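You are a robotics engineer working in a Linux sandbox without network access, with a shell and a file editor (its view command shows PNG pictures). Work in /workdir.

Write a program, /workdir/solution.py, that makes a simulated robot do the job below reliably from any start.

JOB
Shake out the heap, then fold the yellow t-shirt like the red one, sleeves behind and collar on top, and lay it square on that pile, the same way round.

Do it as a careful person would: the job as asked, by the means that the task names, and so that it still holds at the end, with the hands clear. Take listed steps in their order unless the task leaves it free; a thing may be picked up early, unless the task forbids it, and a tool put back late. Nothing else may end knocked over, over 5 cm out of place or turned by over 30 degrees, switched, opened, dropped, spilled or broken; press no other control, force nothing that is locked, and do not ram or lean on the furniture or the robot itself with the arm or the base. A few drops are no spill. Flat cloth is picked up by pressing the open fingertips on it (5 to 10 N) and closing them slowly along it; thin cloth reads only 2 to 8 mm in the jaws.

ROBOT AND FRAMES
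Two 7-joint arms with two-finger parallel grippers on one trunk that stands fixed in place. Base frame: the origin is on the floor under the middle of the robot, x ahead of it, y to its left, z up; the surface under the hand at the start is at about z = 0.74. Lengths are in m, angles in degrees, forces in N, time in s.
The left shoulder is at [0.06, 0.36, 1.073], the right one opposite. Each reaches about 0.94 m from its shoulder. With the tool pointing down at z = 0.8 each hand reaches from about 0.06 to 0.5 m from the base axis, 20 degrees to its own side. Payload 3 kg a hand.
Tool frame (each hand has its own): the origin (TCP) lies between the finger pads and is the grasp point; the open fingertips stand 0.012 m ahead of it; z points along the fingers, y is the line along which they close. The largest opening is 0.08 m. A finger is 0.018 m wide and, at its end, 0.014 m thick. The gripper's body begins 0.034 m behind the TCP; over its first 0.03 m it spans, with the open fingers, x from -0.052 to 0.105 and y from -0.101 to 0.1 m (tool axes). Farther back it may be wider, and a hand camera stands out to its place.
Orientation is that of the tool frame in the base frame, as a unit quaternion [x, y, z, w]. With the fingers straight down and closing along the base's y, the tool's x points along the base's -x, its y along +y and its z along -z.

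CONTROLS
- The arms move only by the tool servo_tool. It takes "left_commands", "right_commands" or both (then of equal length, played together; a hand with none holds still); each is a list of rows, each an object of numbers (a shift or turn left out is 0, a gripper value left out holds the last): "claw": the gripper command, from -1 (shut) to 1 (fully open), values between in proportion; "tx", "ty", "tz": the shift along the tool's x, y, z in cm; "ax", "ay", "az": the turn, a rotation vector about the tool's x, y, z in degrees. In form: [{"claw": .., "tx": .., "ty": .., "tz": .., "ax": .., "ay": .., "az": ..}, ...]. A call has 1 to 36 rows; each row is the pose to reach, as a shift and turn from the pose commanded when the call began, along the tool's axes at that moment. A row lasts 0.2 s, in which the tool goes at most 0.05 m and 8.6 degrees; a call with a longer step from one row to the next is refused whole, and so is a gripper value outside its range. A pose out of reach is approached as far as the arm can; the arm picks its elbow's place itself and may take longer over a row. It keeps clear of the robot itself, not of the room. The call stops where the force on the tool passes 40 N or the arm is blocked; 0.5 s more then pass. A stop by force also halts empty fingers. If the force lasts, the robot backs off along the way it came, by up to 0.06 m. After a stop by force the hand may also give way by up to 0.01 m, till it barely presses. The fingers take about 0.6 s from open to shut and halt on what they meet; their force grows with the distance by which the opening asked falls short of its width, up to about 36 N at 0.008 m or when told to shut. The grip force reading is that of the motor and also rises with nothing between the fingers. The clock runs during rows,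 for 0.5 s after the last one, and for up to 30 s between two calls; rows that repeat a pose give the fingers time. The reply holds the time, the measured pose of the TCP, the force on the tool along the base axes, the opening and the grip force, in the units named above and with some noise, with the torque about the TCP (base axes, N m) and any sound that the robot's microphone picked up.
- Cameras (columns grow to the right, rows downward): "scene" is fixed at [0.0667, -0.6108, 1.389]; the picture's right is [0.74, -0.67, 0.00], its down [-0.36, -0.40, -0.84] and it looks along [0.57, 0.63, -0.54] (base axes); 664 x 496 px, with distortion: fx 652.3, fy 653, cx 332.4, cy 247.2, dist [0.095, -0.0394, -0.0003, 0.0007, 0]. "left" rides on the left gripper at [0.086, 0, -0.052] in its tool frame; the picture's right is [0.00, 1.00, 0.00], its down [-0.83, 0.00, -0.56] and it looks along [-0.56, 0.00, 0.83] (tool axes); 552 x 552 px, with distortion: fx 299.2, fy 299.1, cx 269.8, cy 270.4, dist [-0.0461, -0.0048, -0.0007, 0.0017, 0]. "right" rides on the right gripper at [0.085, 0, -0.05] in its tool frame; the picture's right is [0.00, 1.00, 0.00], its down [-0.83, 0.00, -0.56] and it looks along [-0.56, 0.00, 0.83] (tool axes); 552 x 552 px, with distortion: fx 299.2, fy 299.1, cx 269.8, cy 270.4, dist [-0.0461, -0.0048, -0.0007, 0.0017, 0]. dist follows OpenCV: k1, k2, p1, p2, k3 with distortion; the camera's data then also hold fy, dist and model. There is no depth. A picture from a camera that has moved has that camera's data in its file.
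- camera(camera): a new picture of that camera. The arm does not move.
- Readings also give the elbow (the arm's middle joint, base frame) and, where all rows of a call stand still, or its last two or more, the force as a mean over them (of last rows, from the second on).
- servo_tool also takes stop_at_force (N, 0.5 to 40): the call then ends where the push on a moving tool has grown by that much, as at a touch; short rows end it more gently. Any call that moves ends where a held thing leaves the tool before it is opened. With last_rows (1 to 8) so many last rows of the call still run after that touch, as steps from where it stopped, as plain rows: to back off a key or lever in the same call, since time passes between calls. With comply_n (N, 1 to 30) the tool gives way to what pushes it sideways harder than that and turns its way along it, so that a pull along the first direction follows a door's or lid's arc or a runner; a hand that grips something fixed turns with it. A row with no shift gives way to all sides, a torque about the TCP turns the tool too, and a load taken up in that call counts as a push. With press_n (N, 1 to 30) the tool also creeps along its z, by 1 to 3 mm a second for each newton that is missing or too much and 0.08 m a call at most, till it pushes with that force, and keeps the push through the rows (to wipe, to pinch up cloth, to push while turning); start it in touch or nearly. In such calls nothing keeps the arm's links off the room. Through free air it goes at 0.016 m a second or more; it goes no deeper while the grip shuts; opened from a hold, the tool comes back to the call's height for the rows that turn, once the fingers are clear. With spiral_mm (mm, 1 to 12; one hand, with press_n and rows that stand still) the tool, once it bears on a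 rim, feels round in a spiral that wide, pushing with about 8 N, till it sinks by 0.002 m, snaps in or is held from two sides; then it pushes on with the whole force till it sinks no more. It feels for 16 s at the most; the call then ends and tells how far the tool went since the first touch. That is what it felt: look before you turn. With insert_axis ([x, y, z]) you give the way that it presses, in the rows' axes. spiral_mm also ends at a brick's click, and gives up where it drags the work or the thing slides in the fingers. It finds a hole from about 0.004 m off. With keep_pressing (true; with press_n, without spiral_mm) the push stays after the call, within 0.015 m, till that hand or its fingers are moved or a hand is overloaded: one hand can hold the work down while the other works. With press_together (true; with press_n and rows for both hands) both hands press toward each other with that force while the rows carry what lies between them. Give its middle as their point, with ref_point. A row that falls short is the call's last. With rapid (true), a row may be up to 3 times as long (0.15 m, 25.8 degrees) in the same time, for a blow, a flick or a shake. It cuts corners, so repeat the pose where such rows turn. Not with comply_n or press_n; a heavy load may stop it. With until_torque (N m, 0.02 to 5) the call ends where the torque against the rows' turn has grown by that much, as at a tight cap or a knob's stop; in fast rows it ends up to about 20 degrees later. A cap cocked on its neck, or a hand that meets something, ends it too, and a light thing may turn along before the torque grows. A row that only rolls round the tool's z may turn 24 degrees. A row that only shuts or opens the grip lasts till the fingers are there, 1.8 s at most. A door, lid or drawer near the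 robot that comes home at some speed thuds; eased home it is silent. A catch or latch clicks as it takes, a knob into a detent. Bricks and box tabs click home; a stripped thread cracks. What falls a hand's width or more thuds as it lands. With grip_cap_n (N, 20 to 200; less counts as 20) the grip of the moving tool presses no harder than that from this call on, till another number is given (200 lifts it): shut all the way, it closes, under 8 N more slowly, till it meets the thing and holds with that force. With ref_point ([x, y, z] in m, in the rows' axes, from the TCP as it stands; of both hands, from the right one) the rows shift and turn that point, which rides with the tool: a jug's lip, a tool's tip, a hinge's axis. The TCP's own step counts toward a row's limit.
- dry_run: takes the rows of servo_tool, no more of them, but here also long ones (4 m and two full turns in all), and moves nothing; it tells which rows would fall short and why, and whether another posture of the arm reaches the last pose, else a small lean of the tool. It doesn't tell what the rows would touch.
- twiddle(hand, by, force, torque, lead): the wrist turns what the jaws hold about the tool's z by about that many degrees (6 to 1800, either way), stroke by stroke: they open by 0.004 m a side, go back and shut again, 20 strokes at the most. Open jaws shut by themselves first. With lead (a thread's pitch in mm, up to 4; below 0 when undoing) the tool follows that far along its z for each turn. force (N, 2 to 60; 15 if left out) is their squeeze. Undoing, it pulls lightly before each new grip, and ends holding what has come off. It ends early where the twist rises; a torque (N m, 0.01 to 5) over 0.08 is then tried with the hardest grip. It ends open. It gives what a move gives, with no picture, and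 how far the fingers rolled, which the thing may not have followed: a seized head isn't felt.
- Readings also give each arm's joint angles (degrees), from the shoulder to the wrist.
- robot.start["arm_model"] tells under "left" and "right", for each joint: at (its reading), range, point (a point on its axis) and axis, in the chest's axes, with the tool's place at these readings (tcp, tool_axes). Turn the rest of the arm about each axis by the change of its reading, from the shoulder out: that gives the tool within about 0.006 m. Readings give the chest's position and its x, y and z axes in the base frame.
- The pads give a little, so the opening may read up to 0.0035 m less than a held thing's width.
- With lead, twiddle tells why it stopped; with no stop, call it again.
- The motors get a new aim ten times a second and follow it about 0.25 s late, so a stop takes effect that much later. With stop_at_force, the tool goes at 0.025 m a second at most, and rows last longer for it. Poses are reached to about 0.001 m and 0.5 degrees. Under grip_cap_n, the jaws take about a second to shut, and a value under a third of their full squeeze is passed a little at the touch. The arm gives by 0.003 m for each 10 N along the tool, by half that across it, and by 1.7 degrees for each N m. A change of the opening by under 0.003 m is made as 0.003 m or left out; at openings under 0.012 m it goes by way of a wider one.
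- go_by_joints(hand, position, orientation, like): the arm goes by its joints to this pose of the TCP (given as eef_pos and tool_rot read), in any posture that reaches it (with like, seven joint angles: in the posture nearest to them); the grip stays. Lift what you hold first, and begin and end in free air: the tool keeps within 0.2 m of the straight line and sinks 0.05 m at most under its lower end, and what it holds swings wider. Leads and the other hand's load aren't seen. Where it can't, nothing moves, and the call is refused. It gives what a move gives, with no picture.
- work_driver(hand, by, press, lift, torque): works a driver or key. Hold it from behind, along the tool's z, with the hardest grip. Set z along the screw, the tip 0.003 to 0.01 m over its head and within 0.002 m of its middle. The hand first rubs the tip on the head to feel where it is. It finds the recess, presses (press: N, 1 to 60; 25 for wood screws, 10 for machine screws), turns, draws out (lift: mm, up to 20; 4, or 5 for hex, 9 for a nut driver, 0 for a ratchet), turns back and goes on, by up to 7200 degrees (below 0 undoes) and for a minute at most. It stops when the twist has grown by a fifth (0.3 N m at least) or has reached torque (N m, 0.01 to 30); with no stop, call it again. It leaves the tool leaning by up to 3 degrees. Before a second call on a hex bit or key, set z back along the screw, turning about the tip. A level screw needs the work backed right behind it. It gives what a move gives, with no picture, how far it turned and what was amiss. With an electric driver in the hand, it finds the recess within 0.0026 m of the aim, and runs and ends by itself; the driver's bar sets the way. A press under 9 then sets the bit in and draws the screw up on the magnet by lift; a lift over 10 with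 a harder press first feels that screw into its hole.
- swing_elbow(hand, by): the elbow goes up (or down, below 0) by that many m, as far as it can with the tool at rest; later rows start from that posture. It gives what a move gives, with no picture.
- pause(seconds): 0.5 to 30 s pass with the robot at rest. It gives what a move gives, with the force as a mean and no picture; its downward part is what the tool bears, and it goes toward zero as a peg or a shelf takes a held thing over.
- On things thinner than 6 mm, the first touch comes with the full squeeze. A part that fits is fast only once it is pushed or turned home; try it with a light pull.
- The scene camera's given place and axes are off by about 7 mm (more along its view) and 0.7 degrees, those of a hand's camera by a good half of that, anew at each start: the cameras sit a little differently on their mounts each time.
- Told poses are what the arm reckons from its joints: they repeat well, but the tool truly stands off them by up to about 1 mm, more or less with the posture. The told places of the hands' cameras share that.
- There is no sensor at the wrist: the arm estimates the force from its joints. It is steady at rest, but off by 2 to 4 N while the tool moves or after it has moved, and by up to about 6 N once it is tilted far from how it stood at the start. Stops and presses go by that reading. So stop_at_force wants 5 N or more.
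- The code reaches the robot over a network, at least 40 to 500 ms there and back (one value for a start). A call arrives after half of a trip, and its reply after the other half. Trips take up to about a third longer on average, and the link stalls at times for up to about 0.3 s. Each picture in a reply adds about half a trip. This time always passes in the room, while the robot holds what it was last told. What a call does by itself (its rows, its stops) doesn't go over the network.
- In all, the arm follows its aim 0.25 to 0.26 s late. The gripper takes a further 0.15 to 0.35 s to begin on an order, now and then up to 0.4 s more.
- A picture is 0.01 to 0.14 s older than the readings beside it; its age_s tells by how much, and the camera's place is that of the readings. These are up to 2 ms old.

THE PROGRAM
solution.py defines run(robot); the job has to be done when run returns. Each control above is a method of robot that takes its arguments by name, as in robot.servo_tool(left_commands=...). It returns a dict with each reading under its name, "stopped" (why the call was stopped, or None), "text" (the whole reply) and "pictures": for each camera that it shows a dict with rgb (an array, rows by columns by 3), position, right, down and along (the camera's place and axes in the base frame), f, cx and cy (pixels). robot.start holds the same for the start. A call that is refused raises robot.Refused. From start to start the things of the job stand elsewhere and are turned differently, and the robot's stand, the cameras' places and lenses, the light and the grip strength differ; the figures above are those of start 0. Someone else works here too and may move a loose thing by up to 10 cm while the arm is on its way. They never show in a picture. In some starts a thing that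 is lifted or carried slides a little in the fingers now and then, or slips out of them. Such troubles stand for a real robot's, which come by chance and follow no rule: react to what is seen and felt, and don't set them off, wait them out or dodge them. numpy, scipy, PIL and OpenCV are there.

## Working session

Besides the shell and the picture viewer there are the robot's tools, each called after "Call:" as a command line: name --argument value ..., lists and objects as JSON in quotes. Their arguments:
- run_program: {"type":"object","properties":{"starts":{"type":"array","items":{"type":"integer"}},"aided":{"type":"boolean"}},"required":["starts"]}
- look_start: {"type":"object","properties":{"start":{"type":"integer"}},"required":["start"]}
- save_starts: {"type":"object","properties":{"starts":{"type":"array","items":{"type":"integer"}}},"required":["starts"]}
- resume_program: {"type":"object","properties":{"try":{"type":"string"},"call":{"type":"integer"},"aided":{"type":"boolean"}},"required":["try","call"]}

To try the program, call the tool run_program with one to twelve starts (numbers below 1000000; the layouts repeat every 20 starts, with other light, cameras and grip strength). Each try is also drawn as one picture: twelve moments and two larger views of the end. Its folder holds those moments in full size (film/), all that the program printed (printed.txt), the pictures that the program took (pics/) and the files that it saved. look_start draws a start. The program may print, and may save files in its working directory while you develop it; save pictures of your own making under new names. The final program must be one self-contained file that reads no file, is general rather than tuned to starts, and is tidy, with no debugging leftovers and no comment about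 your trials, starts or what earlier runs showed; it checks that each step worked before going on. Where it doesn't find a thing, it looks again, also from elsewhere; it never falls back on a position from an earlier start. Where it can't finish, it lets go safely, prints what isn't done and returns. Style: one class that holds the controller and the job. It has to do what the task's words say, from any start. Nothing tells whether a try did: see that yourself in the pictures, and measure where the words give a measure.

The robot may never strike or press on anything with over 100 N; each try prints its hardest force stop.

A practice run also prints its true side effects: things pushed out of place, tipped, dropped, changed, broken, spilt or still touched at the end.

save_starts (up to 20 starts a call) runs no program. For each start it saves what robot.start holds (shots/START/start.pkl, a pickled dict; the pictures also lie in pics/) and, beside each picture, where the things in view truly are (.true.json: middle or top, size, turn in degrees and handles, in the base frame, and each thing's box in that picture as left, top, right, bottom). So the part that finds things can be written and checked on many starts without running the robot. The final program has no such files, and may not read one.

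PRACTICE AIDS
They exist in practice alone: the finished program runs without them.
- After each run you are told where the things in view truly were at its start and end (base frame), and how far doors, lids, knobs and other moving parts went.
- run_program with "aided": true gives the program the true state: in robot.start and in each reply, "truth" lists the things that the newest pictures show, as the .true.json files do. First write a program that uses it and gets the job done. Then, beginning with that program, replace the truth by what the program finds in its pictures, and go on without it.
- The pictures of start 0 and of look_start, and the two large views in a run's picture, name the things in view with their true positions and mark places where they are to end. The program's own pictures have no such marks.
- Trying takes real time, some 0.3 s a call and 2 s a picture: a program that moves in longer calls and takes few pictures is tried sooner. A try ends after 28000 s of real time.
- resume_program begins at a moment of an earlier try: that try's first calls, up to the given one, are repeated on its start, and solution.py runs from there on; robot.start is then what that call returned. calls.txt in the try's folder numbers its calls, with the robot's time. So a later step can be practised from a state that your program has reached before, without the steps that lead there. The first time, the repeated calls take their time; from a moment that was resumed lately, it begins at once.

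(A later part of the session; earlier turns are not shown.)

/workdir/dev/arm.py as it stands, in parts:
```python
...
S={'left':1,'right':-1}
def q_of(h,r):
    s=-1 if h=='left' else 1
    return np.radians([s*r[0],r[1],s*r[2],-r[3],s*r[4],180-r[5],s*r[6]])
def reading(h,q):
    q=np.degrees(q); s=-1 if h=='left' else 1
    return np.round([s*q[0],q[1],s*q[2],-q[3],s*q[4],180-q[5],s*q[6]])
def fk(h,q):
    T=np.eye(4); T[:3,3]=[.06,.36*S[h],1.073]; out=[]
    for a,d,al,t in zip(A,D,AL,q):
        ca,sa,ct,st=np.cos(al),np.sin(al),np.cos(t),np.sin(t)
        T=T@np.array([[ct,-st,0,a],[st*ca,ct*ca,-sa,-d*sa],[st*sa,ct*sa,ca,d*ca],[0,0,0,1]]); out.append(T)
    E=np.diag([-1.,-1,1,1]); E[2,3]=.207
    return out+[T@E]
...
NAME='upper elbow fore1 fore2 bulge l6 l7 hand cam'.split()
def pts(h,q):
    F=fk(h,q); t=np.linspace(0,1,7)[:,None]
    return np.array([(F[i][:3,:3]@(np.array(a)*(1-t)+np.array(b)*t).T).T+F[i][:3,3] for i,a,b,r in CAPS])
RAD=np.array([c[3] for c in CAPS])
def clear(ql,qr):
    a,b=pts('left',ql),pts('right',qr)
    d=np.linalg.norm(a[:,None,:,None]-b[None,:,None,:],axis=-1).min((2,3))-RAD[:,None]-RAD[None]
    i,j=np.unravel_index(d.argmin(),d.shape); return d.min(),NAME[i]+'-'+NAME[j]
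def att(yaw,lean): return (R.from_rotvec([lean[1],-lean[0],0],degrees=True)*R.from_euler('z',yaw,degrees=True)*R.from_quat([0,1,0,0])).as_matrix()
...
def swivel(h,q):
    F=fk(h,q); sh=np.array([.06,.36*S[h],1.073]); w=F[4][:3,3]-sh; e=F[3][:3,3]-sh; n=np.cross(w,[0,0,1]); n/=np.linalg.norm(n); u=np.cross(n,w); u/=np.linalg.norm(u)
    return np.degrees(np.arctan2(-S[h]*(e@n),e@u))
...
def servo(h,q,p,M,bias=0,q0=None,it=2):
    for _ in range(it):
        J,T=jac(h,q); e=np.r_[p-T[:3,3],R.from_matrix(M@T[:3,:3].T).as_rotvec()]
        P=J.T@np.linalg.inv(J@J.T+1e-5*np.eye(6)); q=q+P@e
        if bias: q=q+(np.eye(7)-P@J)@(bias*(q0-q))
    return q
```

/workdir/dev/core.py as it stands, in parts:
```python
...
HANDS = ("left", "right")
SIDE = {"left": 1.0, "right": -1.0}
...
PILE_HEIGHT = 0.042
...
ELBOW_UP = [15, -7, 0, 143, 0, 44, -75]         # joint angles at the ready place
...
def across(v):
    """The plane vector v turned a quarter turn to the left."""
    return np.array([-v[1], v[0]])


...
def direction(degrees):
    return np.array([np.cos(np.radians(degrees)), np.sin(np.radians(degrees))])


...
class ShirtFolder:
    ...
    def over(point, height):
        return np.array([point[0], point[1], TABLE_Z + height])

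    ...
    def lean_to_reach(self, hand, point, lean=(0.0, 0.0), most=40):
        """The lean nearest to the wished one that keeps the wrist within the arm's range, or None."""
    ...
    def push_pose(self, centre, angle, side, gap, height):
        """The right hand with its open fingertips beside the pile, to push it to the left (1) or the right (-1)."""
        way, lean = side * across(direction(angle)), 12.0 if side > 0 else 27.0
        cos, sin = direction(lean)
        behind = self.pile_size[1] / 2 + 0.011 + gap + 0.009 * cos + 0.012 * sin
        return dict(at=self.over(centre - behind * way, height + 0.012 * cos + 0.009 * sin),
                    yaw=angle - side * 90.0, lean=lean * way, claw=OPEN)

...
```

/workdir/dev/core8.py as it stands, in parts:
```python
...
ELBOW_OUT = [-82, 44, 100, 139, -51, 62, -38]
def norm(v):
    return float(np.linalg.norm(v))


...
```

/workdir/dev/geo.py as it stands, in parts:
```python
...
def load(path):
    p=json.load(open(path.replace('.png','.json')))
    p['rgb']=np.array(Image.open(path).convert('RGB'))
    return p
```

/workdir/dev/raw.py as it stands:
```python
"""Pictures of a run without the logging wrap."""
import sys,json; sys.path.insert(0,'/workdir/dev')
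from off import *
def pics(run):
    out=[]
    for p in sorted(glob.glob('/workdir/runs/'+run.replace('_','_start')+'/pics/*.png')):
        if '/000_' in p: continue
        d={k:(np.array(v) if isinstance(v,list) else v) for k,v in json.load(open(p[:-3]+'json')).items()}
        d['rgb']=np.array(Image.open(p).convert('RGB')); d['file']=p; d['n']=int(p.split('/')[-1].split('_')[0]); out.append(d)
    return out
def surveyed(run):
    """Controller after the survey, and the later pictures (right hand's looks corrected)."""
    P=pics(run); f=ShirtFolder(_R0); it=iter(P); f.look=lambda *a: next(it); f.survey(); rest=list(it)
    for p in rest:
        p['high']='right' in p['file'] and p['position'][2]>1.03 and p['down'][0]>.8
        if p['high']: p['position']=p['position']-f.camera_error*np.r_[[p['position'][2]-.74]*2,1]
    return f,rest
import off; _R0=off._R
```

```bash
cd /workdir; cp dev/core8.py solution.py
cat > dev/selfc.py <<'E'
import sys; sys.path.insert(0,'/workdir/dev')
import arm,numpy as np
BODY=[(0,(0,0,-.333),(0,0,-.05),.06,'l1'),(1,(0,0,-.06),(0,0,.06),.06,'l2'),(2,(0,0,-.22),(0,0,-.07),.06,'l3')]
def selfclear(h,q):
    F=arm.fk(h,q); t=np.linspace(0,1,9)[:,None]
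    B=np.array([(F[i][:3,:3]@(np.array(a)*(1-t)+np.array(b)*t).T).T+F[i][:3,3] for i,a,b,r,n in BODY]); P=arm.pts(h,q)[3:]
    d=np.linalg.norm(B[:,None,:,None]-P[None,:,None,:],axis=-1).min((2,3))-.06-arm.RAD[3:][None]
    i,j=np.unravel_index(d.argmin(),d.shape); return d.min(),BODY[i][4]+'-'+arm.NAME[3+j]
if __name__=='__main__':
    for j,t in (([-65,49,81,162,-82,41,-7],'stuck'),([-56,67,79,162,-92,59,14],'stuck'),([-54,65,77,161,-93,57,14],'ok'),([-55,44,80,161,-82,36,9],'ok'),([-1,-6,7,169,24,30,81],'ok'),([-4,15,21,165,62,6,52],'ok'),([33,-13,8,164,28,23,111],'ok')):
        print(j,t,'%.3f %s'%selfclear('right',arm.q_of('right',j)))
    print('%.3f %s'%selfclear('left',arm.q_of('left',[38,2,23,164,24,8,-52])))
E
python dev/selfc.py; python - <<'E'
import sys; sys.path.insert(0,'/workdir/dev')
from raw import *
import json
for k in range(20):
    r=('044_%d' if k<12 else '045_%d')%(1000+k)
    f,P=surveyed(r); T={t['name']:t for c in ('scene','right') for t in json.load(open(f'/workdir/shots/{k}/pics/000_{c}.true.json'))['things']}['folded red t-shirt']
    print(k,'near %.3f left %.3f mid %.3f'%(f.near,f.left,f.middle),T['centre'][:2],T['yaw']+90)
E
```

```text
[-65, 49, 81, 162, -82, 41, -7] stuck 0.033 l2-fore2
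[-56, 67, 79, 162, -92, 59, 14] stuck 0.034 l2-fore2
[-54, 65, 77, 161, -93, 57, 14] ok 0.040 l2-fore2
[-55, 44, 80, 161, -82, 36, 9] ok 0.039 l2-fore2
[-1, -6, 7, 169, 24, 30, 81] ok 0.127 l2-l6
[-4, 15, 21, 165, 62, 6, 52] ok 0.122 l1-hand
[33, -13, 8, 164, 28, 23, 111] ok 0.154 l2-l6
0.105 l3-fore2
0 near 0.313 left 0.268 mid 0.000 [0.483, -0.464] -5.0
1 near 0.314 left 0.316 mid 0.000 [0.472, -0.523] 14.0
2 near 0.261 left 0.315 mid 0.000 [0.439, -0.422] 14.0
3 near 0.263 left 0.261 mid 0.000 [0.417, -0.557] -10.0
4 near 0.314 left 0.214 mid -0.021 [0.475, -0.555] 3.0
5 near 0.263 left 0.265 mid 0.000 [0.433, -0.584] 22.0
6 near 0.264 left 0.266 mid 0.000 [0.422, -0.449] 3.0
7 near 0.312 left 0.167 mid -0.068 [0.472, -0.563] -8.0
8 near 0.262 left 0.216 mid -0.019 [0.414, -0.604] 11.0
9 near 0.261 left 0.267 mid 0.000 [0.424, -0.566] 8.0
10 near 0.263 left 0.315 mid 0.000 [0.432, -0.51] 11.0
11 near 0.263 left 0.265 mid 0.000 [0.428, -0.581] 14.0
12 near 0.262 left 0.268 mid 0.000 [0.448, -0.468] -3.0
13 near 0.312 left 0.315 mid 0.000 [0.464, -0.474] -6.0
14 near 0.264 left 0.264 mid 0.000 [0.412, -0.573] -9.0
15 near 0.265 left 0.214 mid -0.021 [0.451, -0.628] 1.0
16 near 0.313 left 0.265 mid 0.000 [0.453, -0.527] 1.0
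17 near 0.363 left 0.267 mid 0.000 [0.517, -0.471] -1.0
18 near 0.262 left 0.265 mid 0.000 [0.422, -0.563] 3.0
19 near 0.314 left 0.213 mid -0.022 [0.482, -0.622] 16.0
```

```bash
cd /workdir; cat > dev/kstack.py <<'E'
import sys; sys.path.insert(0,'/workdir/dev')
import arm,numpy as np
from selfc import selfclear
from core import *
from scipy.spatial.transform import Slerp
def follow(h,q,poses):
    out=[]
    for p,yaw,lean in poses:
        T=arm.fk(h,q)[7]; R0=Rotation.from_matrix(T[:3,:3]); R1=Rotation.from_matrix(arm.att(yaw,lean)); S=Slerp([0,1],Rotation.concatenate([R0,R1]))
        n=2+int(max(norm(p-T[:3,3])/.02,(R0.inv()*R1).magnitude()/.1))
        for t in np.arange(1,n+1)/n: q=arm.servo(h,q,T[:3,3]+(p-T[:3,3])*t,S(t).as_matrix())
        out.append(q)
    return out
class F(ShirtFolder):
    def __init__(s): s.shoulder={h:np.array([.06,.36*SIDE[h],1.073]) for h in HANDS}
f=F()
def path(h,c,hd,back=0,inl=8):
    way=direction(hd); P=[]
    for ahead,z,b in ((.3,.138,0),(.3,-.02,0),(.3,.03,0),(.27,.07,0),(.21,.105,0),(.17,.105,0),(.13,.105,.3),(.09,.075,.6),(.045,.05,1),(.013,.026,1),(.013,.056,1),(.013,.146,1)):
        p=f.over(np.array(c)+(ahead-.106)*way+SIDE[h]*.072*across(way),PILE_HEIGHT+z); l=np.array([-back*b,-SIDE[h]*inl])
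        P.append((p,hd-SIDE[h]*90,f.lean_to_reach(h,p,l)))
    return P
if __name__=='__main__':
  print('swivel of ELBOW_OUT',arm.swivel('right',arm.q_of('right',ELBOW_OUT)))
  qL=follow('left',arm.q_of('left',ELBOW_UP),[(np.array([.5,.24,.97]),-90,(0,0))])[0]
  q=arm.q_of('right',ELBOW_OUT); Q={}
  for back in (0,8):
   for sw in (30,40,45,50,60,70):
    from scipy.optimize import least_squares
    M=arm.att(90,(0,0))
    def res(q):
        T=arm.fk('right',q)[7]; return np.r_[T[:3,3]-[.5,-.24,.97],.3*Rotation.from_matrix(T[:3,:3]@M.T).as_rotvec(),.002*(arm.swivel('right',q)-sw)]
    qR=least_squares(res,q).x; print('back',back,'sw',sw,arm.reading('right',qR),end=' ')
    for c,hd in (((.369,-.055),8),((.35,-.03),0),((.345,-.05),5),((.35,0),-8),((.40,-.1),8),((.45,0),0)):
        A,B=follow('left',qL,path('left',c,hd,back)),follow('right',qR,path('right',c,hd,back))
        print('| s%.0f a%.0f'%(1000*min(selfclear('right',b)[0] for b in B),1000*min(arm.clear(a,b)[0] for a,b in zip(A,B))),end=' ')
    print()
E
python dev/kstack.py
```

```text
swivel of ELBOW_OUT 45.126226862465735
back 0 sw 30 [-87.  30. 103. 141. -37.  53. -47.] | s41 a76 | s48 a75 | s47 a68 | s66 a86 | s38 a79 | s100 a86 
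back 0 sw 40 [-83.  39. 101. 140. -47.  59. -41.] | s34 a76 | s35 a75 | s33 a68 | s45 a86 | s32 a79 | s95 a86 
back 0 sw 45 [-82.  44. 100. 139. -51.  62. -38.] | s31 a76 | s33 a75 | s32 a68 | s42 a86 | s31 a79 | s92 a86 
back 0 sw 50 [-81.  49. 100. 139. -54.  66. -36.] | s30 a76 | s32 a75 | s31 a68 | s42 a86 | s30 a79 | s91 a86 
back 0 sw 60 [-78.  58. 100. 138. -61.  73. -32.] | s30 a76 | s32 a75 | s30 a68 | s44 a86 | s30 a79 | s90 a86 
back 0 sw 70 [-76.  68. 101. 137. -67.  81. -29.] | s31 a76 | s33 a75 | s30 a68 | s45 a86 | s30 a79 | s89 a86 
back 8 sw 30 [-87.  30. 103. 141. -37.  53. -47.] | s42 a84 | s50 a86 | s45 a78 | s77 a86 | s42 a86 | s116 a86 
back 8 sw 40 [-83.  39. 101. 140. -47.  59. -41.] | s35 a84 | s35 a86 | s33 a78 | s60 a86 | s33 a86 | s108 a86 
back 8 sw 45 [-82.  44. 100. 139. -51.  62. -38.] | s32 a84 | s32 a86 | s32 a78 | s56 a86 | s31 a86 | s105 a86 
back 8 sw 50 [-81.  49. 100. 139. -54.  66. -36.] | s31 a84 | s30 a86 | s30 a78 | s55 a86 | s30 a86 | s103 a86 
back 8 sw 60 [-78.  58. 100. 138. -61.  73. -32.] | s31 a84 | s31 a86 | s29 a78 | s55 a86 | s30 a86 | s101 a86 
back 8 sw 70 [-76.  68. 101. 137. -67.  81. -29.] | s32 a84 | s32 a86 | s29 a78 | s55 a86 | s30 a86 | s99 a86 
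```

```bash
cd /workdir; cat > dev/kstack2.py <<'E'
from kstack import *
from scipy.optimize import least_squares
qL=follow('left',arm.q_of('left',ELBOW_UP),[(np.array([.5,.24,.97]),-90,(0,0))])[0]
def posture(sw,seed):
    M=arm.att(90,(0,0))
    def res(q):
        T=arm.fk('right',q)[7]; return np.r_[T[:3,3]-[.5,-.24,.97],.3*Rotation.from_matrix(T[:3,:3]@M.T).as_rotvec(),.002*(arm.swivel('right',q)-sw)]
    return least_squares(res,arm.q_of('right',seed)).x
if __name__=='__main__':
  for seed in (ELBOW_OUT,[60,-20,-45,143,-20,44,-60]):
   for sw in (0,10,15,20,25,30,45):
    qR=posture(sw,seed); print('sw',sw,arm.reading('right',qR))
    for c,hd in (((.369,-.055),8),((.345,-.05),5),((.35,0),-8),((.40,-.1),8),((.45,0),0)):
        A,B=follow('left',qL,path('left',c,hd)),follow('right',qR,path('right',c,hd))
        print('    self',*['%3.0f'%(1000*selfclear('right',b)[0]) for b in B[5:]],'| arms',*['%3.0f'%(1000*arm.clear(a,b)[0]) for a,b in zip(A,B)],arm.reading('right',B[-3]))
E
cd dev; python kstack2.py
```

```text
sw 0 [-165.    7.  180.  143.   -0.   44.  -75.]
    self 187 177 164 130 124 121 121 | arms  77  70  72  74  77  77  77  72  60  59  66  79 [-148.   -3.  196.  168.   29.   10.  -79.]
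    self 181 171 145 122 119 117 120 | arms  81  72  75  79  82  83  85  80  75  70  68  71 [-147.   -1.  198.  169.   20.   14.  -64.]
    self 183 175 167 143 131 125 127 | arms  86  77  80  86  86  86  86  86  86  86  86  86 [-142.   -8.  205.  165.   32.    1.  -51.]
    self 190 179 171 135 125 124 123 | arms  65  57  59  61  63  62  62  55  42  36  46  62 [-154.   -2.  192.  168.   31.   12.  -90.]
    self 204 198 190 182 178 176 176 | arms  76  69  71  75  82  86  86  86  86  86  86  86 [-151.  -13.  196.  155.   18.    7.  -64.]
sw 10 [-111.   12.  126.  143.  -14.   45.  -65.]
    self 195 158 123  94  99  82  95 | arms  44  15  23  31  51  66  86  84  63  36  76  79 [-83.  -5. 135. 167.  44.  13. -89.]
    self 172 139 105  86  91  86  97 | arms  53  16  26  37  65  86  86  86  80  62  68  71 [-82.  -2. 135. 169.  28.  15. -69.]
    self 184 157 135 128 148 104 107 | arms  61  27  35  47  77  86  86  86  86  51  86  86 [-84. -10. 153. 161.  65.   8. -76.]
    self 200 162 125  91  94  80  95 | arms  32   6  13  19  35  48  72  65  48  17  79  81 [-89.  -4. 130. 167.  43.  15. -99.]
    self 226 216 213 201 195 172 145 | arms  43  28  32  36  47  53  63  61  58  49  71  86 [-98. -15. 150. 151.  55.  15. -91.]
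sw 15 [-101.   16.  116.  143.  -20.   46.  -60.]
    self 189 148 111  74  78  83  95 | arms  37   9  16  24  42  59  86  86  82  77  25  33 [-21.   6.  62. 170.   4.   9. -61.]
    self 160 132  97  75  80  74  85 | arms  44  10  19  29  56  86  86  86  80  48  68  71 [-58.  -5. 114. 168.  38.  17. -76.]
    self 173 146 119 118 138  86  87 | arms  52  23  30  40  67  86  86  86  77  43  86  86 [-66. -12. 137. 160.  71.  11. -80.]
    self 199 154 115  75  75  84  95 | arms  26   2   8  14  28  41  81  76  68  69   3  12 [-36.   6.  67. 170.   8.  10. -75.]
    self 231 222 219 196 190 166 135 | arms  38  25  28  32  40  46  54  52  50  42  63  86 [-87. -18. 140. 151.  62.  18. -95.]
sw 20 [-94.  20. 109. 142. -26.  48. -55.]
    self 147 132 101  67  66  73  84 | arms  86  86  86  86  86  86  86  86  86  77  76  79 [-32.   9.  67. 169. -15.   9. -48.]
    self 142 119  88  69  69  77  87 | arms  86  86  86  86  86  86  86  86  80  70  68  71 [-31.   6.  75. 170.  -5.  13. -47.]
    self 152 138 115  95  92  78  96 | arms  86  86  86  86  86  86  86  86  86  86  86  86 [ 16.   9.  33. 166. -19.  -0. -14.]
    self 149 134 103  67  63  69  82 | arms  86  86  86  86  86  86  86  86  86  80  79  81 [-47.  10.  71. 169. -18.  11. -57.]
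    self 168 159 143 125 110 113 122 | arms  86  86  86  86  86  86  86  86  86  86  86  86 [-13.  20.  45. 153. -43.  11. -19.]
sw 25 [-90.  25. 106. 142. -32.  50. -51.]
    self 137 120  88  55  52  63  76 | arms  86  86  86  86  86  86  86  86  86  77  76  79 [-36.  12.  67. 168. -30.  10. -38.]
    self 129 106  77  61  61  68  82 | arms  86  86  86  86  86  86  86  86  80  70  68  71 [-37.  10.  75. 169. -21.  14. -36.]
    self 140 127 106  85  82  74  88 | arms  86  86  86  86  86  86  86  86  86  86  86  86 [ 13.  10.  34. 165. -29.   0.  -6.]
    self 139 122  89  53  48  57  74 | arms  86  86  86  86  86  86  86  86  86  80  79  81 [-51.  14.  71. 168. -33.  13. -46.]
    self 164 153 137 119 104 106 116 | arms  86  86  86  86  86  86  86  86  86  86  86  86 [-18.  23.  49. 152. -50.  13. -14.]
sw 30 [-87.  30. 103. 141. -37.  53. -47.]
    self 129 111  78  44  41  49  68 | arms  86  86  86  86  86  86  86  86  86  77  76  79 [-41.  15.  68. 167. -44.  13. -28.]
    self 120  97  65  48  47  57  75 | arms  86  86  86  86  86  86  86  86  80  70  68  71 [-40.  14.  75. 168. -35.  16. -26.]
    self 130 116  94  73  71  66  82 | arms  86  86  86  86  86  86  86  86  86  86  86  86 [  7.  12.  37. 164. -42.   2.   4.]
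    self 131 114  81  43  38  45  66 | arms  86  86  86  86  86  86  86  86  86  80  79  81 [-55.  18.  71. 167. -47.  16. -37.]
    self 160 148 132 114 100 102 112 | arms  86  86  86  86  86  86  86  86  86  86  86  86 [-23.  26.  53. 151. -57.  16.  -9.]
sw 45 [-82.  44. 100. 139. -51.  62. -38.]
    self 115  98  67  37  34  31  52 | arms  86  86  86  86  86  86  86  86  86  77  76  79 [-54.  35.  74. 163. -73.  30.  -9.]
    self 105  82  51  32  32  33  57 | arms  86  86  86  86  86  86  86  86  80  70  68  71 [-50.  33.  76. 164. -67.  32.  -5.]
    self 111  98  75  57  57  42  62 | arms  86  86  86  86  86  86  86  86  86  86  86  86 [-25.  26.  63. 159. -78.  17.  29.]
    self 119 101  71  38  33  31  51 | arms  86  86  86  86  86  86  86  86  86  80  79  81 [-66.  38.  75. 163. -73.  33. -20.]
    self 151 137 122 104  94  92 100 | arms  86  86  86  86  86  86  86  86  86  86  86  86 [-37.  40.  65. 149. -75.  29.   2.]
sw 0 [ 15.  -7.  -0. 143.  -0.  44. -75.]
    self 187 177 164 130 124 121 121 | arms  77  70  72  74  77  77  77  72  60  59  66  79 [ 32.   3.  16. 168.  29.  10. -79.]
    self 181 171 145 122 119 117 120 | arms  81  72  75  79  82  83  85  80  75  70  68  71 [ 33.   1.  18. 169.  20.  14. -64.]
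    self 183 175 167 143 131 125 127 | arms  86  77  80  86  86  86  86  86  86  86  86  86 [ 38.   8.  25. 165.  32.   1. -51.]
    self 190 179 171 135 125 124 123 | arms  65  57  59  61  63  62  62  55  42  36  46  62 [ 26.   2.  12. 168.  31.  12. -90.]
    self 204 198 190 182 178 176 176 | arms  76  69  71  75  82  86  86  86  86  86  86  86 [ 29.  13.  16. 155.  18.   7. -64.]
sw 10 [ 69. -12. -54. 143. -14.  45. -65.]
    self 195 158 123  94  99  82  95 | arms  44  15  23  31  51  66  86  84  63  36  76  79 [ 97.   5. -45. 167.  44.  13. -89.]
    self 172 139 105  86  91  86  97 | arms  53  16  26  37  65  86  86  86  80  62  68  71 [ 98.   2. -45. 169.  28.  15. -69.]
    self 184 157 135 128 148 104 107 | arms  61  27  35  47  77  86  86  86  86  51  86  86 [ 96.  10. -27. 161.  65.   8. -76.]
    self 200 162 125  91  94  80  95 | arms  32   6  13  19  35  48  72  65  48  17  79  81 [ 91.   4. -50. 167.  43.  15. -99.]
    self 226 216 213 201 195 172 145 | arms  43  28  32  36  47  53  63  61  58  49  71  86 [ 82.  15. -30. 151.  55.  15. -91.]
sw 15 [ 79. -16. -64. 143. -20.  46. -60.]
    self 189 148 111  74  78  83  95 | arms  37   9  16  24  42  59  86  86  82  77  25  33 [ 159.   -6. -118.  170.    4.    9.  -61.]
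    self 160 132  97  75  80  74  85 | arms  44  10  19  29  56  86  86  86  80  48  68  71 [122.   5. -66. 168.  38.  17. -76.]
    self 173 146 119 118 138  86  87 | arms  52  23  30  40  67  86  86  86  77  43  86  86 [114.  12. -43. 160.  71.  11. -80.]
    self 199 154 115  75  75  84  95 | arms  26   2   8  14  28  41  81  76  68  69   3  12 [ 144.   -6. -113.  170.    8.   10.  -75.]
    self 231 222 219 196 190 166 135 | arms  38  25  28  32  40  46  54  52  50  42  63  86 [ 93.  18. -40. 151.  62.  18. -95.]
sw 20 [ 86. -20. -71. 142. -26.  48. -55.]
    self 147 132 101  67  66  73  84 | arms  86  86  86  86  86  86  86  86  86  77  76  79 [ 148.   -9. -113.  169.  -15.    9.  -48.]
    self 142 119  88  69  69  77  87 | arms  86  86  86  86  86  86  86  86  80  70  68  71 [ 149.   -6. -105.  170.   -5.   13.  -47.]
    self 152 138 115  95  92  78  96 | arms  86  86  86  86  86  86  86  86  86  86  86  86 [ 196.   -9. -147.  166.  -19.   -0.  -14.]
    self 149 134 103  67  63  69  82 | arms  86  86  86  86  86  86  86  86  86  80  79  81 [ 133.  -10. -109.  169.  -18.   11.  -57.]
    self 168 159 143 125 110 113 122 | arms  86  86  86  86  86  86  86  86  86  86  86  86 [ 167.  -20. -135.  153.  -43.   11.  -19.]
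sw 25 [ 90. -25. -74. 142. -32.  50. -51.]
    self 137 120  88  55  52  63  76 | arms  86  86  86  86  86  86  86  86  86  77  76  79 [ 144.  -12. -113.  168.  -30.   10.  -38.]
    self 129 106  77  61  61  68  82 | arms  86  86  86  86  86  86  86  86  80  70  68  71 [ 143.  -10. -105.  169.  -21.   14.  -36.]
    self 140 127 106  85  82  74  88 | arms  86  86  86  86  86  86  86  86  86  86  86  86 [ 193.  -10. -146.  165.  -29.    0.   -6.]
    self 139 122  89  53  48  57  74 | arms  86  86  86  86  86  86  86  86  86  80  79  81 [ 129.  -14. -109.  168.  -33.   13.  -46.]
    self 164 153 137 119 104 106 116 | arms  86  86  86  86  86  86  86  86  86  86  86  86 [ 162.  -23. -131.  152.  -50.   13.  -14.]
sw 30 [ 93. -30. -77. 141. -37.  53. -47.]
    self 129 111  78  44  41  49  68 | arms  86  86  86  86  86  86  86  86  86  77  76  79 [ 139.  -15. -112.  167.  -44.   13.  -28.]
    self 120  97  65  48  47  57  75 | arms  86  86  86  86  86  86  86  86  80  70  68  71 [ 140.  -14. -105.  168.  -35.   16.  -26.]
    self 130 116  94  73  71  66  82 | arms  86  86  86  86  86  86  86  86  86  86  86  86 [ 187.  -12. -143.  164.  -42.    2.    4.]
    self 131 114  81  43  38  45  66 | arms  86  86  86  86  86  86  86  86  86  80  79  81 [ 125.  -18. -109.  167.  -47.   16.  -37.]
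    self 160 148 132 114 100 102 112 | arms  86  86  86  86  86  86  86  86  86  86  86  86 [ 157.  -26. -127.  151.  -57.   16.   -9.]
sw 45 [ 98. -44. -80. 139. -51.  62. -38.]
    self 115  98  67  37  34  31  52 | arms  86  86  86  86  86  86  86  86  86  77  76  79 [ 126.  -35. -106.  163.  -73.   30.   -9.]
    self 105  82  51  32  32  33  57 | arms  86  86  86  86  86  86  86  86  80  70  68  71 [ 130.  -33. -104.  164.  -67.   32.   -5.]
    self 111  98  75  57  57  42  62 | arms  86  86  86  86  86  86  86  86  86  86  86  86 [ 155.  -26. -117.  159.  -78.   17.   29.]
    self 119 101  71  38  33  31  51 | arms  86  86  86  86  86  86  86  86  86  80  79  81 [ 114.  -38. -105.  163.  -73.   33.  -20.]
    self 151 137 122 104  94  92 100 | arms  86  86  86  86  86  86  86  86  86  86  86  86 [ 143.  -40. -115.  149.  -75.   29.    2.]
```

```bash
cd /workdir/dev; cat > kpush.py <<'E'
from kstack import *
import itertools
from scipy.optimize import least_squares
f.pile_size=(.212,.171)
def posture(sw,seed=ELBOW_UP):
    M=arm.att(90,(0,0))
    def res(q):
        T=arm.fk('right',q)[7]; return np.r_[T[:3,3]-[.5,-.24,.97],.3*Rotation.from_matrix(T[:3,:3]@M.T).as_rotvec(),.002*(arm.swivel('right',q)-sw)]
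    return least_squares(res,arm.q_of('right',seed)).x
def P(d): return (np.array(d['at']),d['yaw'],f.lean_to_reach('right',np.array(d['at']),d['lean']))
def push(q,start,turned,goal,angle,lift=None):
    start,goal=np.array(start),np.array(goal); side=np.sign(goal[1]-start[1])
    y,x,an=np.transpose(sorted([(start[1],start[0],turned),(goal[1],goal[0],angle)])); c=CubicHermiteSpline(y,x,-np.tan(np.radians(an)))
    poses=[(np.array([c(a),a]),-np.degrees(np.arctan(c(a,1)))) for a in np.linspace(start[1],goal[1],2+int(abs(goal[1]-start[1])/.04))]
    W=[P(dict(at=f.over(start,.36),yaw=0,lean=(-15,0)))]+[P(f.push_pose(*poses[0],side,.025,h)) for h in (.18,.075,.003)]+[P(f.push_pose(*p,side,0,.003)) for p in poses[1:]]
    e=f.push_pose(*poses[-1],side,0,.003); back=np.r_[-side*across(direction(angle)),0]; n=len(W)
    W+=lift(e,back) if lift else [P({**e,'at':e['at']+b*back+[0,0,z]}) for b,z in ((.02,.01),(.025,.08),(.03,.15))]
    W+=[P({**e,'at':np.r_[W[-1][0][:2],.94],'yaw':W[-1][1],'lean':W[-1][2]}),P(dict(at=f.over(goal,.36),yaw=0,lean=(-15,0)))]
    Q=follow('right',q,W); J=np.array([arm.reading('right',x) for x in Q])
    extra=max(norm(w[2])-(12 if side>0 else 27) for w in W[3:n])
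    return J,min(selfclear('right',x)[0] for x in Q),extra,Q
STARTS=[((.431,-.581),23.6),((.414,-.604),11),((.417,-.557),-10),((.439,-.422),14),((.482,-.622),16)]
if __name__=='__main__':
  for sw in map(float,sys.argv[1:]):
    q=posture(sw); print('sw',sw,arm.reading('right',q))
    for s,t in STARTS:
        print(s,t,end=' ')
        for g,a in (((.364,.021),-5.2),((.35,.03),-8),((.345,0),0),((.35,-.06),7),((.41,-.07),0)):
            J,sc,ex,_=push(q,s,t,g,a); print('| j4 %.0f j5 %.0f..%.0f j6 %.0f j7 %.0f s%.0f x%.0f'%(J[:,3].max(),J[:,4].min(),J[:,4].max(),J[:,5].min(),J[:,6].max(),sc*1000,ex),end=' ')
        print()
E
python kpush.py 0 -10 -20 20 40
```

```text
sw 0.0 [ 15.  -7.  -0. 143.  -0.  44. -75.]
(0.431, -0.581) 23.6 | j4 164 j5 -10..97 j6 -7 j7 115 s131 x0 | j4 163 j5 -10..141 j6 -97 j7 37 s125 x0 | j4 166 j5 -10..93 j6 -5 j7 103 s131 x0 | j4 166 j5 -10..78 j6 1 j7 86 s136 x0 | j4 161 j5 -10..74 j6 3 j7 93 s160 x0 
(0.414, -0.604) 11 | j4 164 j5 -11..88 j6 -5 j7 115 s141 x0 | j4 161 j5 -11..138 j6 -98 j7 31 s131 x0 | j4 166 j5 -11..86 j6 -4 j7 103 s138 x0 | j4 166 j5 -11..74 j6 1 j7 86 s136 x0 | j4 161 j5 -11..69 j6 4 j7 93 s169 x0 
(0.417, -0.557) -10 | j4 164 j5 -10..70 j6 -4 j7 114 s154 x0 | j4 166 j5 -10..82 j6 -9 j7 120 s142 x0 | j4 166 j5 -10..72 j6 -5 j7 102 s135 x0 | j4 166 j5 -10..65 j6 -1 j7 84 s132 x0 | j4 161 j5 -10..58 j6 3 j7 91 s171 x0 
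(0.439, -0.422) 14 | j4 164 j5 -3..69 j6 -5 j7 114 s154 x0 | j4 166 j5 -3..79 j6 -9 j7 120 s142 x0 | j4 166 j5 -3..70 j6 -6 j7 102 s134 x0 | j4 166 j5 -3..64 j6 -2 j7 83 s131 x0 | j4 161 j5 -3..59 j6 2 j7 91 s170 x0 
(0.482, -0.622) 16 | j4 164 j5 -8..82 j6 -2 j7 115 s156 x0 | j4 166 j5 -8..95 j6 -8 j7 120 s141 x0 | j4 166 j5 -8..82 j6 -2 j7 104 s139 x0 | j4 166 j5 -8..74 j6 2 j7 87 s139 x0 | j4 161 j5 -8..66 j6 5 j7 94 s170 x0 
sw -10.0 [-38. -12.  54. 143.  14.  45. -85.]
(0.431, -0.581) 23.6 | j4 170 j5 -20..52 j6 -11 j7 112 s93 x0 | j4 170 j5 -20..58 j6 -13 j7 115 s88 x0 | j4 170 j5 -20..29 j6 -10 j7 131 s91 x0 | j4 168 j5 -20..13 j6 -6 j7 115 s82 x0 | j4 165 j5 -20..56 j6 -5 j7 102 s120 x0 
(0.414, -0.604) 11 | j4 168 j5 -16..53 j6 -10 j7 112 s102 x0 | j4 170 j5 -16..57 j6 -12 j7 114 s93 x0 | j4 168 j5 -16..28 j6 -9 j7 130 s90 x0 | j4 168 j5 -16..12 j6 -6 j7 115 s81 x0 | j4 163 j5 -16..57 j6 -3 j7 102 s121 x0 
(0.417, -0.557) -10 | j4 165 j5 -18..15 j6 -8 j7 135 s108 x0 | j4 167 j5 -19..18 j6 -10 j7 145 s95 x0 | j4 167 j5 -18..10 j6 -8 j7 135 s87 x0 | j4 167 j5 -21..10 j6 -6 j7 121 s82 x0 | j4 162 j5 -15..10 j6 -2 j7 117 s117 x0 
(0.439, -0.422) 14 | j4 165 j5 -25..16 j6 -8 j7 142 s106 x0 | j4 167 j5 -26..16 j6 -10 j7 150 s94 x0 | j4 167 j5 -26..16 j6 -8 j7 140 s86 x0 | j4 167 j5 -26..16 j6 -6 j7 124 s78 x0 | j4 162 j5 -24..16 j6 -2 j7 120 s116 x0 
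(0.482, -0.622) 16 | j4 164 j5 -16..58 j6 -8 j7 115 s114 x0 | j4 167 j5 -16..61 j6 -11 j7 117 s103 x0 | j4 167 j5 -16..21 j6 -8 j7 130 s88 x0 | j4 167 j5 -16..8 j6 -6 j7 116 s81 x0 | j4 292 j5 -447..17 j6 -2 j7 490 s-73 x0 
sw -20.0 [-55. -20.  71. 142.  26.  48. -94.]
(0.431, -0.581) 23.6 | j4 165 j5 5..98 j6 11 j7 128 s131 x0 | j4 167 j5 6..102 j6 9 j7 133 s125 x0 | j4 167 j5 7..96 j6 12 j7 119 s125 x0 | j4 168 j5 3..90 j6 15 j7 103 s117 x0 | j4 162 j5 1..88 j6 18 j7 108 s138 x0 
(0.414, -0.604) 11 | j4 165 j5 -44..12 j6 -10 j7 150 s75 x0 | j4 167 j5 -46..12 j6 -12 j7 158 s68 x0 | j4 166 j5 -45..12 j6 -9 j7 146 s73 x0 | j4 166 j5 -44..12 j6 -5 j7 131 s66 x0 | j4 161 j5 -39..12 j6 -2 j7 132 s94 x0 
(0.417, -0.557) -10 | j4 165 j5 6..89 j6 10 j7 127 s137 x0 | j4 167 j5 7..94 j6 8 j7 132 s131 x0 | j4 167 j5 7..91 j6 11 j7 118 s127 x0 | j4 168 j5 4..87 j6 15 j7 102 s120 x0 | j4 162 j5 3..81 j6 17 j7 107 s141 x0 
(0.439, -0.422) 14 | j4 165 j5 -9..94 j6 13 j7 137 s119 x0 | j4 167 j5 -8..97 j6 10 j7 143 s113 x0 | j4 167 j5 -6..95 j6 13 j7 128 s109 x0 | j4 168 j5 -8..92 j6 15 j7 112 s101 x0 | j4 162 j5 -11..88 j6 21 j7 117 s126 x0 
(0.482, -0.622) 16 | j4 165 j5 -2..93 j6 12 j7 132 s126 x0 | j4 167 j5 -0..97 j6 9 j7 138 s121 x0 | j4 167 j5 1..93 j6 12 j7 123 s117 x0 | j4 168 j5 -2..89 j6 15 j7 107 s110 x0 | j4 162 j5 -4..85 j6 19 j7 112 s131 x0 
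sw 20.0 [ 86. -20. -71. 142. -26.  48. -55.]
(0.431, -0.581) 23.6 | j4 170 j5 -27..56 j6 -11 j7 114 s91 x0 | j4 170 j5 -27..61 j6 -13 j7 117 s85 x0 | j4 170 j5 -27..23 j6 -10 j7 130 s89 x0 | j4 167 j5 -27..7 j6 -6 j7 117 s81 x0 | j4 165 j5 -27..42 j6 -5 j7 104 s116 x0 
(0.414, -0.604) 11 | j4 166 j5 -41..-11 j6 -10 j7 149 s76 x0 | j4 168 j5 -43..-6 j6 -12 j7 156 s69 x0 | j4 166 j5 -42..-15 j6 -9 j7 145 s74 x0 | j4 166 j5 -41..-15 j6 -5 j7 129 s69 x0 | j4 161 j5 -37..-15 j6 -3 j7 129 s97 x0 
(0.417, -0.557) -10 | j4 165 j5 -27..89 j6 9 j7 126 s139 x0 | j4 167 j5 -27..94 j6 7 j7 131 s134 x0 | j4 167 j5 -27..90 j6 10 j7 117 s129 x0 | j4 167 j5 -27..86 j6 14 j7 101 s122 x0 | j4 162 j5 -27..80 j6 16 j7 106 s143 x0 
(0.439, -0.422) 14 | j4 165 j5 -21..90 j6 11 j7 128 s136 x0 | j4 167 j5 -21..94 j6 8 j7 133 s130 x0 | j4 167 j5 -21..91 j6 12 j7 118 s126 x0 | j4 168 j5 -21..87 j6 15 j7 102 s119 x0 | j4 162 j5 -21..82 j6 17 j7 107 s140 x0 
(0.482, -0.622) 16 | j4 164 j5 -40..-16 j6 -8 j7 151 s91 x0 | j4 166 j5 -42..-10 j6 -11 j7 158 s84 x0 | j4 166 j5 -41..-17 j6 -8 j7 147 s74 x0 | j4 166 j5 -41..-17 j6 -5 j7 130 s67 x0 | j4 161 j5 -37..-17 j6 -2 j7 131 s101 x0 
sw 40.0 [ 97. -39. -79. 140. -47.  59. -41.]
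(0.431, -0.581) 23.6 | j4 163 j5 -65..-27 j6 -12 j7 165 s60 x0 | j4 164 j5 -69..-27 j6 -16 j7 174 s58 x0 | j4 165 j5 -67..-27 j6 -11 j7 164 s60 x0 | j4 165 j5 -63..-27 j6 -3 j7 152 s55 x0 | j4 160 j5 -54..-27 j6 -2 j7 147 s78 x0 
(0.414, -0.604) 11 | j4 162 j5 -87..-25 j6 -5 j7 196 s63 x0 | j4 164 j5 -100..-25 j6 -3 j7 211 s56 x0 | j4 164 j5 -87..-25 j6 -3 j7 191 s55 x0 | j4 165 j5 -72..-25 j6 1 j7 162 s52 x0 | j4 160 j5 -61..-25 j6 2 j7 154 s80 x0 
(0.417, -0.557) -10 | j4 162 j5 -65..-16 j6 -6 j7 181 s73 x0 | j4 164 j5 -71..-16 j6 -10 j7 189 s62 x0 | j4 165 j5 -69..-16 j6 -6 j7 179 s57 x0 | j4 165 j5 -67..-16 j6 -1 j7 158 s54 x0 | j4 160 j5 -56..-16 j6 2 j7 151 s85 x0 
(0.439, -0.422) 14 | j4 164 j5 -42..-10 j6 -8 j7 153 s90 x0 | j4 165 j5 -43..-10 j6 -10 j7 161 s78 x0 | j4 166 j5 -43..-10 j6 -8 j7 148 s70 x0 | j4 166 j5 -43..-10 j6 -5 j7 134 s64 x0 | j4 161 j5 -38..-10 j6 -1 j7 133 s100 x0 
(0.482, -0.622) 16 | j4 163 j5 -63..-27 j6 -7 j7 174 s74 x0 | j4 164 j5 -67..-27 j6 -11 j7 178 s64 x0 | j4 165 j5 -66..-27 j6 -7 j7 172 s58 x0 | j4 165 j5 -64..-27 j6 -2 j7 155 s54 x0 | j4 160 j5 -54..-27 j6 2 j7 150 s86 x0 
```

```bash
cd /workdir/dev; cat > kpush2.py <<'E'
from kpush import *
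q=posture(0)
J,sc,ex,Q=push(q,(.431,-.581),23.6,(.35,.03),-8)
for j,x in zip(J,Q): print(j,arm.fk('right',x)[7][:3,3].round(3),'sw %.0f'%arm.swivel('right',x))
def L1(e,back): return [P({**e,'at':e['at']+.02*back+[0,0,.01]}),P({**e,'at':e['at']+.025*back+[.04,0,.08],'lean':e['lean']/2}),P({**e,'at':e['at']+.03*back+[.08,0,.15],'lean':(0,0)})]
def L2(e,back): return [P({**e,'at':e['at']+.02*back+[0,0,.01]}),P({**e,'at':e['at']+.025*back+[.04,0,.08]}),P({**e,'at':e['at']+.03*back+[.08,0,.15]})]
def L3(e,back): return [P({**e,'at':e['at']+.02*back+[0,0,.01]}),P({**e,'at':e['at']+.025*back+[.0,0,.08],'lean':e['lean']/2}),P({**e,'at':e['at']+.03*back+[.0,0,.15],'lean':(0,0)})]
def L4(e,back): return [P({**e,'at':e['at']+.02*back+[0,0,.01]}),P({**e,'at':e['at']+.03*back+[.04,0,.04]}),P({**e,'at':e['at']+.03*back+[.12,0,.15]})]
for L in (L1,L2,L3,L4):
    print(L.__name__)
    for s,t in STARTS[:3]+[((.40,-.60),30)]:
        print(s,t,end=' ')
        for g,a in (((.364,.021),-5.2),((.35,.03),-8),((.33,.04),-9),((.345,0),0),((.35,-.06),7)):
            J,sc,ex,_=push(q,s,t,g,a,L); print('| j4 %.0f j5 %.0f..%.0f j6 %.0f j7 %.0f'%(J[:,3].max(),J[:,4].min(),J[:,4].max(),J[:,5].min(),J[:,6].max()),end=' ')
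        print()
E
python kpush2.py
```

```text
[-13. -14. -14. 127. -10.  80. -23.] [ 0.431 -0.581  1.1  ] sw 4
[-21.  16. -20. 118.  13.  58.  18.] [ 0.484 -0.703  0.934] sw -6
[-23.  28. -17. 119.  19.  47.  13.] [ 0.484 -0.703  0.829] sw -8
[-25.  37. -14. 117.  23.  40.  10.] [ 0.484 -0.703  0.757] sw -9
[-22.  30. -13. 130.  25.  33.  12.] [ 0.455 -0.643  0.757] sw -7
[-20.  27. -12. 137.  28.  29.  14.] [ 0.437 -0.606  0.757] sw -6
[-18.  24. -10. 143.  31.  25.  16.] [ 0.42  -0.569  0.757] sw -4
[-16.  21.  -8. 149.  34.  22.  17.] [ 0.405 -0.532  0.757] sw -3
[-15.  19.  -4. 154.  40.  18.  19.] [ 0.392 -0.495  0.757] sw -1
[-14.  17.   1. 157.  46.  15.  20.] [ 0.38  -0.458  0.757] sw 0
[-13.  16.   7. 160.  54.  12.  20.] [ 0.369 -0.42   0.757] sw 2
[-12.  16.  13. 162.  64.   9.  20.] [ 0.36  -0.382  0.757] sw 4
[-10.  16.  20. 162.  74.   7.  20.] [ 0.352 -0.345  0.757] sw 6
[ -3.  16.  20. 163.  69.   7.  34.] [ 0.345 -0.307  0.757] sw 6
[ -0.  17.  25. 162.  76.   4.  37.] [ 0.34  -0.269  0.757] sw 8
[  0.  21.  32. 157.  95.  -1.  26.] [ 0.337 -0.231  0.757] sw 11
[  7.  23.  31. 152. 109.  -2.  20.] [ 0.334 -0.192  0.757] sw 12
[ 12.  25.  32. 148. 113.  -5.  22.] [ 0.333 -0.154  0.757] sw 13
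[ 16.  28.  33. 143. 115.  -8.  25.] [ 0.333 -0.115  0.757] sw 16
[ 18.  32.  35. 137. 116. -12.  28.] [ 0.335 -0.077  0.757] sw 18
[ 13.  29.  38. 141. 117. -12.  26.] [ 0.332 -0.097  0.767] sw 18
[-14.  30.  66. 140. 127. -25.  12.] [ 0.332 -0.102  0.837] sw 27
[-32.  30.  85. 138. 137. -35.   2.] [ 0.331 -0.106  0.907] sw 30
[-39.  30.  92. 137. 141. -40.  -1.] [ 0.331 -0.106  0.94 ] sw 31
[  4.  65.  97.  85. 129. -97. -86.] [0.35 0.03 1.1 ] sw 76
L1
(0.431, -0.581) 23.6 | j4 161 j5 -10..97 j6 -7 j7 131 | j4 163 j5 -10..135 j6 -96 j7 37 | j4 165 j5 -10..142 j6 -93 j7 51 | j4 161 j5 -10..93 j6 -5 j7 123 | j4 160 j5 -10..78 j6 1 j7 107 
(0.414, -0.604) 11 | j4 160 j5 -11..88 j6 -5 j7 131 | j4 161 j5 -11..133 j6 -97 j7 31 | j4 163 j5 -11..141 j6 -93 j7 42 | j4 160 j5 -11..86 j6 -4 j7 123 | j4 159 j5 -11..74 j6 1 j7 106 
(0.417, -0.557) -10 | j4 157 j5 -10..70 j6 -4 j7 130 | j4 158 j5 -10..82 j6 -9 j7 137 | j4 159 j5 -10..128 j6 -98 j7 62 | j4 158 j5 -10..72 j6 -5 j7 123 | j4 159 j5 -10..65 j6 -1 j7 106 
(0.4, -0.6) 30 | j4 166 j5 -12..134 j6 -97 j7 62 | j4 167 j5 -12..137 j6 -96 j7 70 | j4 168 j5 -12..128 j6 -99 j7 79 | j4 166 j5 -12..131 j6 -96 j7 58 | j4 164 j5 -12..90 j6 -0 j7 106 
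L2
(0.431, -0.581) 23.6 | j4 161 j5 -10..97 j6 -7 j7 111 | j4 163 j5 -10..135 j6 -97 j7 37 | j4 165 j5 -10..142 j6 -94 j7 51 | j4 161 j5 -10..93 j6 -5 j7 102 | j4 160 j5 -10..78 j6 1 j7 86 
(0.414, -0.604) 11 | j4 160 j5 -11..88 j6 -5 j7 112 | j4 161 j5 -11..133 j6 -98 j7 31 | j4 163 j5 -11..142 j6 -94 j7 42 | j4 160 j5 -11..86 j6 -4 j7 102 | j4 159 j5 -11..74 j6 1 j7 86 
(0.417, -0.557) -10 | j4 157 j5 -10..70 j6 -4 j7 111 | j4 158 j5 -10..82 j6 -9 j7 118 | j4 159 j5 -10..126 j6 -99 j7 62 | j4 158 j5 -10..72 j6 -5 j7 102 | j4 159 j5 -10..65 j6 -1 j7 85 
(0.4, -0.6) 30 | j4 166 j5 -12..134 j6 -98 j7 62 | j4 167 j5 -12..137 j6 -97 j7 70 | j4 168 j5 -12..125 j6 -99 j7 79 | j4 166 j5 -12..130 j6 -96 j7 58 | j4 164 j5 -12..90 j6 -0 j7 86 
L3
(0.431, -0.581) 23.6 | j4 161 j5 -10..97 j6 -7 j7 139 | j4 163 j5 -10..141 j6 -96 j7 37 | j4 165 j5 -10..150 j6 -93 j7 51 | j4 164 j5 -10..93 j6 -5 j7 128 | j4 166 j5 -10..78 j6 1 j7 108 
(0.414, -0.604) 11 | j4 161 j5 -11..88 j6 -5 j7 139 | j4 161 j5 -11..139 j6 -97 j7 31 | j4 163 j5 -11..149 j6 -93 j7 42 | j4 164 j5 -11..86 j6 -4 j7 128 | j4 166 j5 -11..74 j6 1 j7 108 
(0.417, -0.557) -10 | j4 161 j5 -10..70 j6 -4 j7 138 | j4 163 j5 -10..82 j6 -9 j7 146 | j4 159 j5 -10..131 j6 -100 j7 62 | j4 164 j5 -10..72 j6 -5 j7 128 | j4 165 j5 -10..65 j6 -1 j7 107 
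(0.4, -0.6) 30 | j4 166 j5 -12..139 j6 -97 j7 62 | j4 167 j5 -12..143 j6 -96 j7 70 | j4 168 j5 -12..131 j6 -100 j7 79 | j4 166 j5 -12..133 j6 -96 j7 58 | j4 166 j5 -12..90 j6 -0 j7 108 
L4
(0.431, -0.581) 23.6 | j4 161 j5 -10..97 j6 -7 j7 109 | j4 163 j5 -10..133 j6 -97 j7 37 | j4 165 j5 -10..139 j6 -94 j7 51 | j4 161 j5 -10..93 j6 -5 j7 101 | j4 160 j5 -10..78 j6 1 j7 86 
(0.414, -0.604) 11 | j4 160 j5 -11..88 j6 -5 j7 109 | j4 161 j5 -11..132 j6 -97 j7 31 | j4 163 j5 -11..139 j6 -94 j7 42 | j4 160 j5 -11..86 j6 -4 j7 101 | j4 159 j5 -11..74 j6 1 j7 86 
(0.417, -0.557) -10 | j4 157 j5 -10..70 j6 -4 j7 109 | j4 158 j5 -10..82 j6 -9 j7 115 | j4 159 j5 -10..126 j6 -99 j7 62 | j4 158 j5 -10..72 j6 -5 j7 101 | j4 157 j5 -10..65 j6 -1 j7 86 
(0.4, -0.6) 30 | j4 166 j5 -12..132 j6 -97 j7 62 | j4 167 j5 -12..135 j6 -96 j7 70 | j4 168 j5 -12..126 j6 -99 j7 79 | j4 166 j5 -12..130 j6 -96 j7 58 | j4 164 j5 -12..90 j6 -0 j7 86 
```

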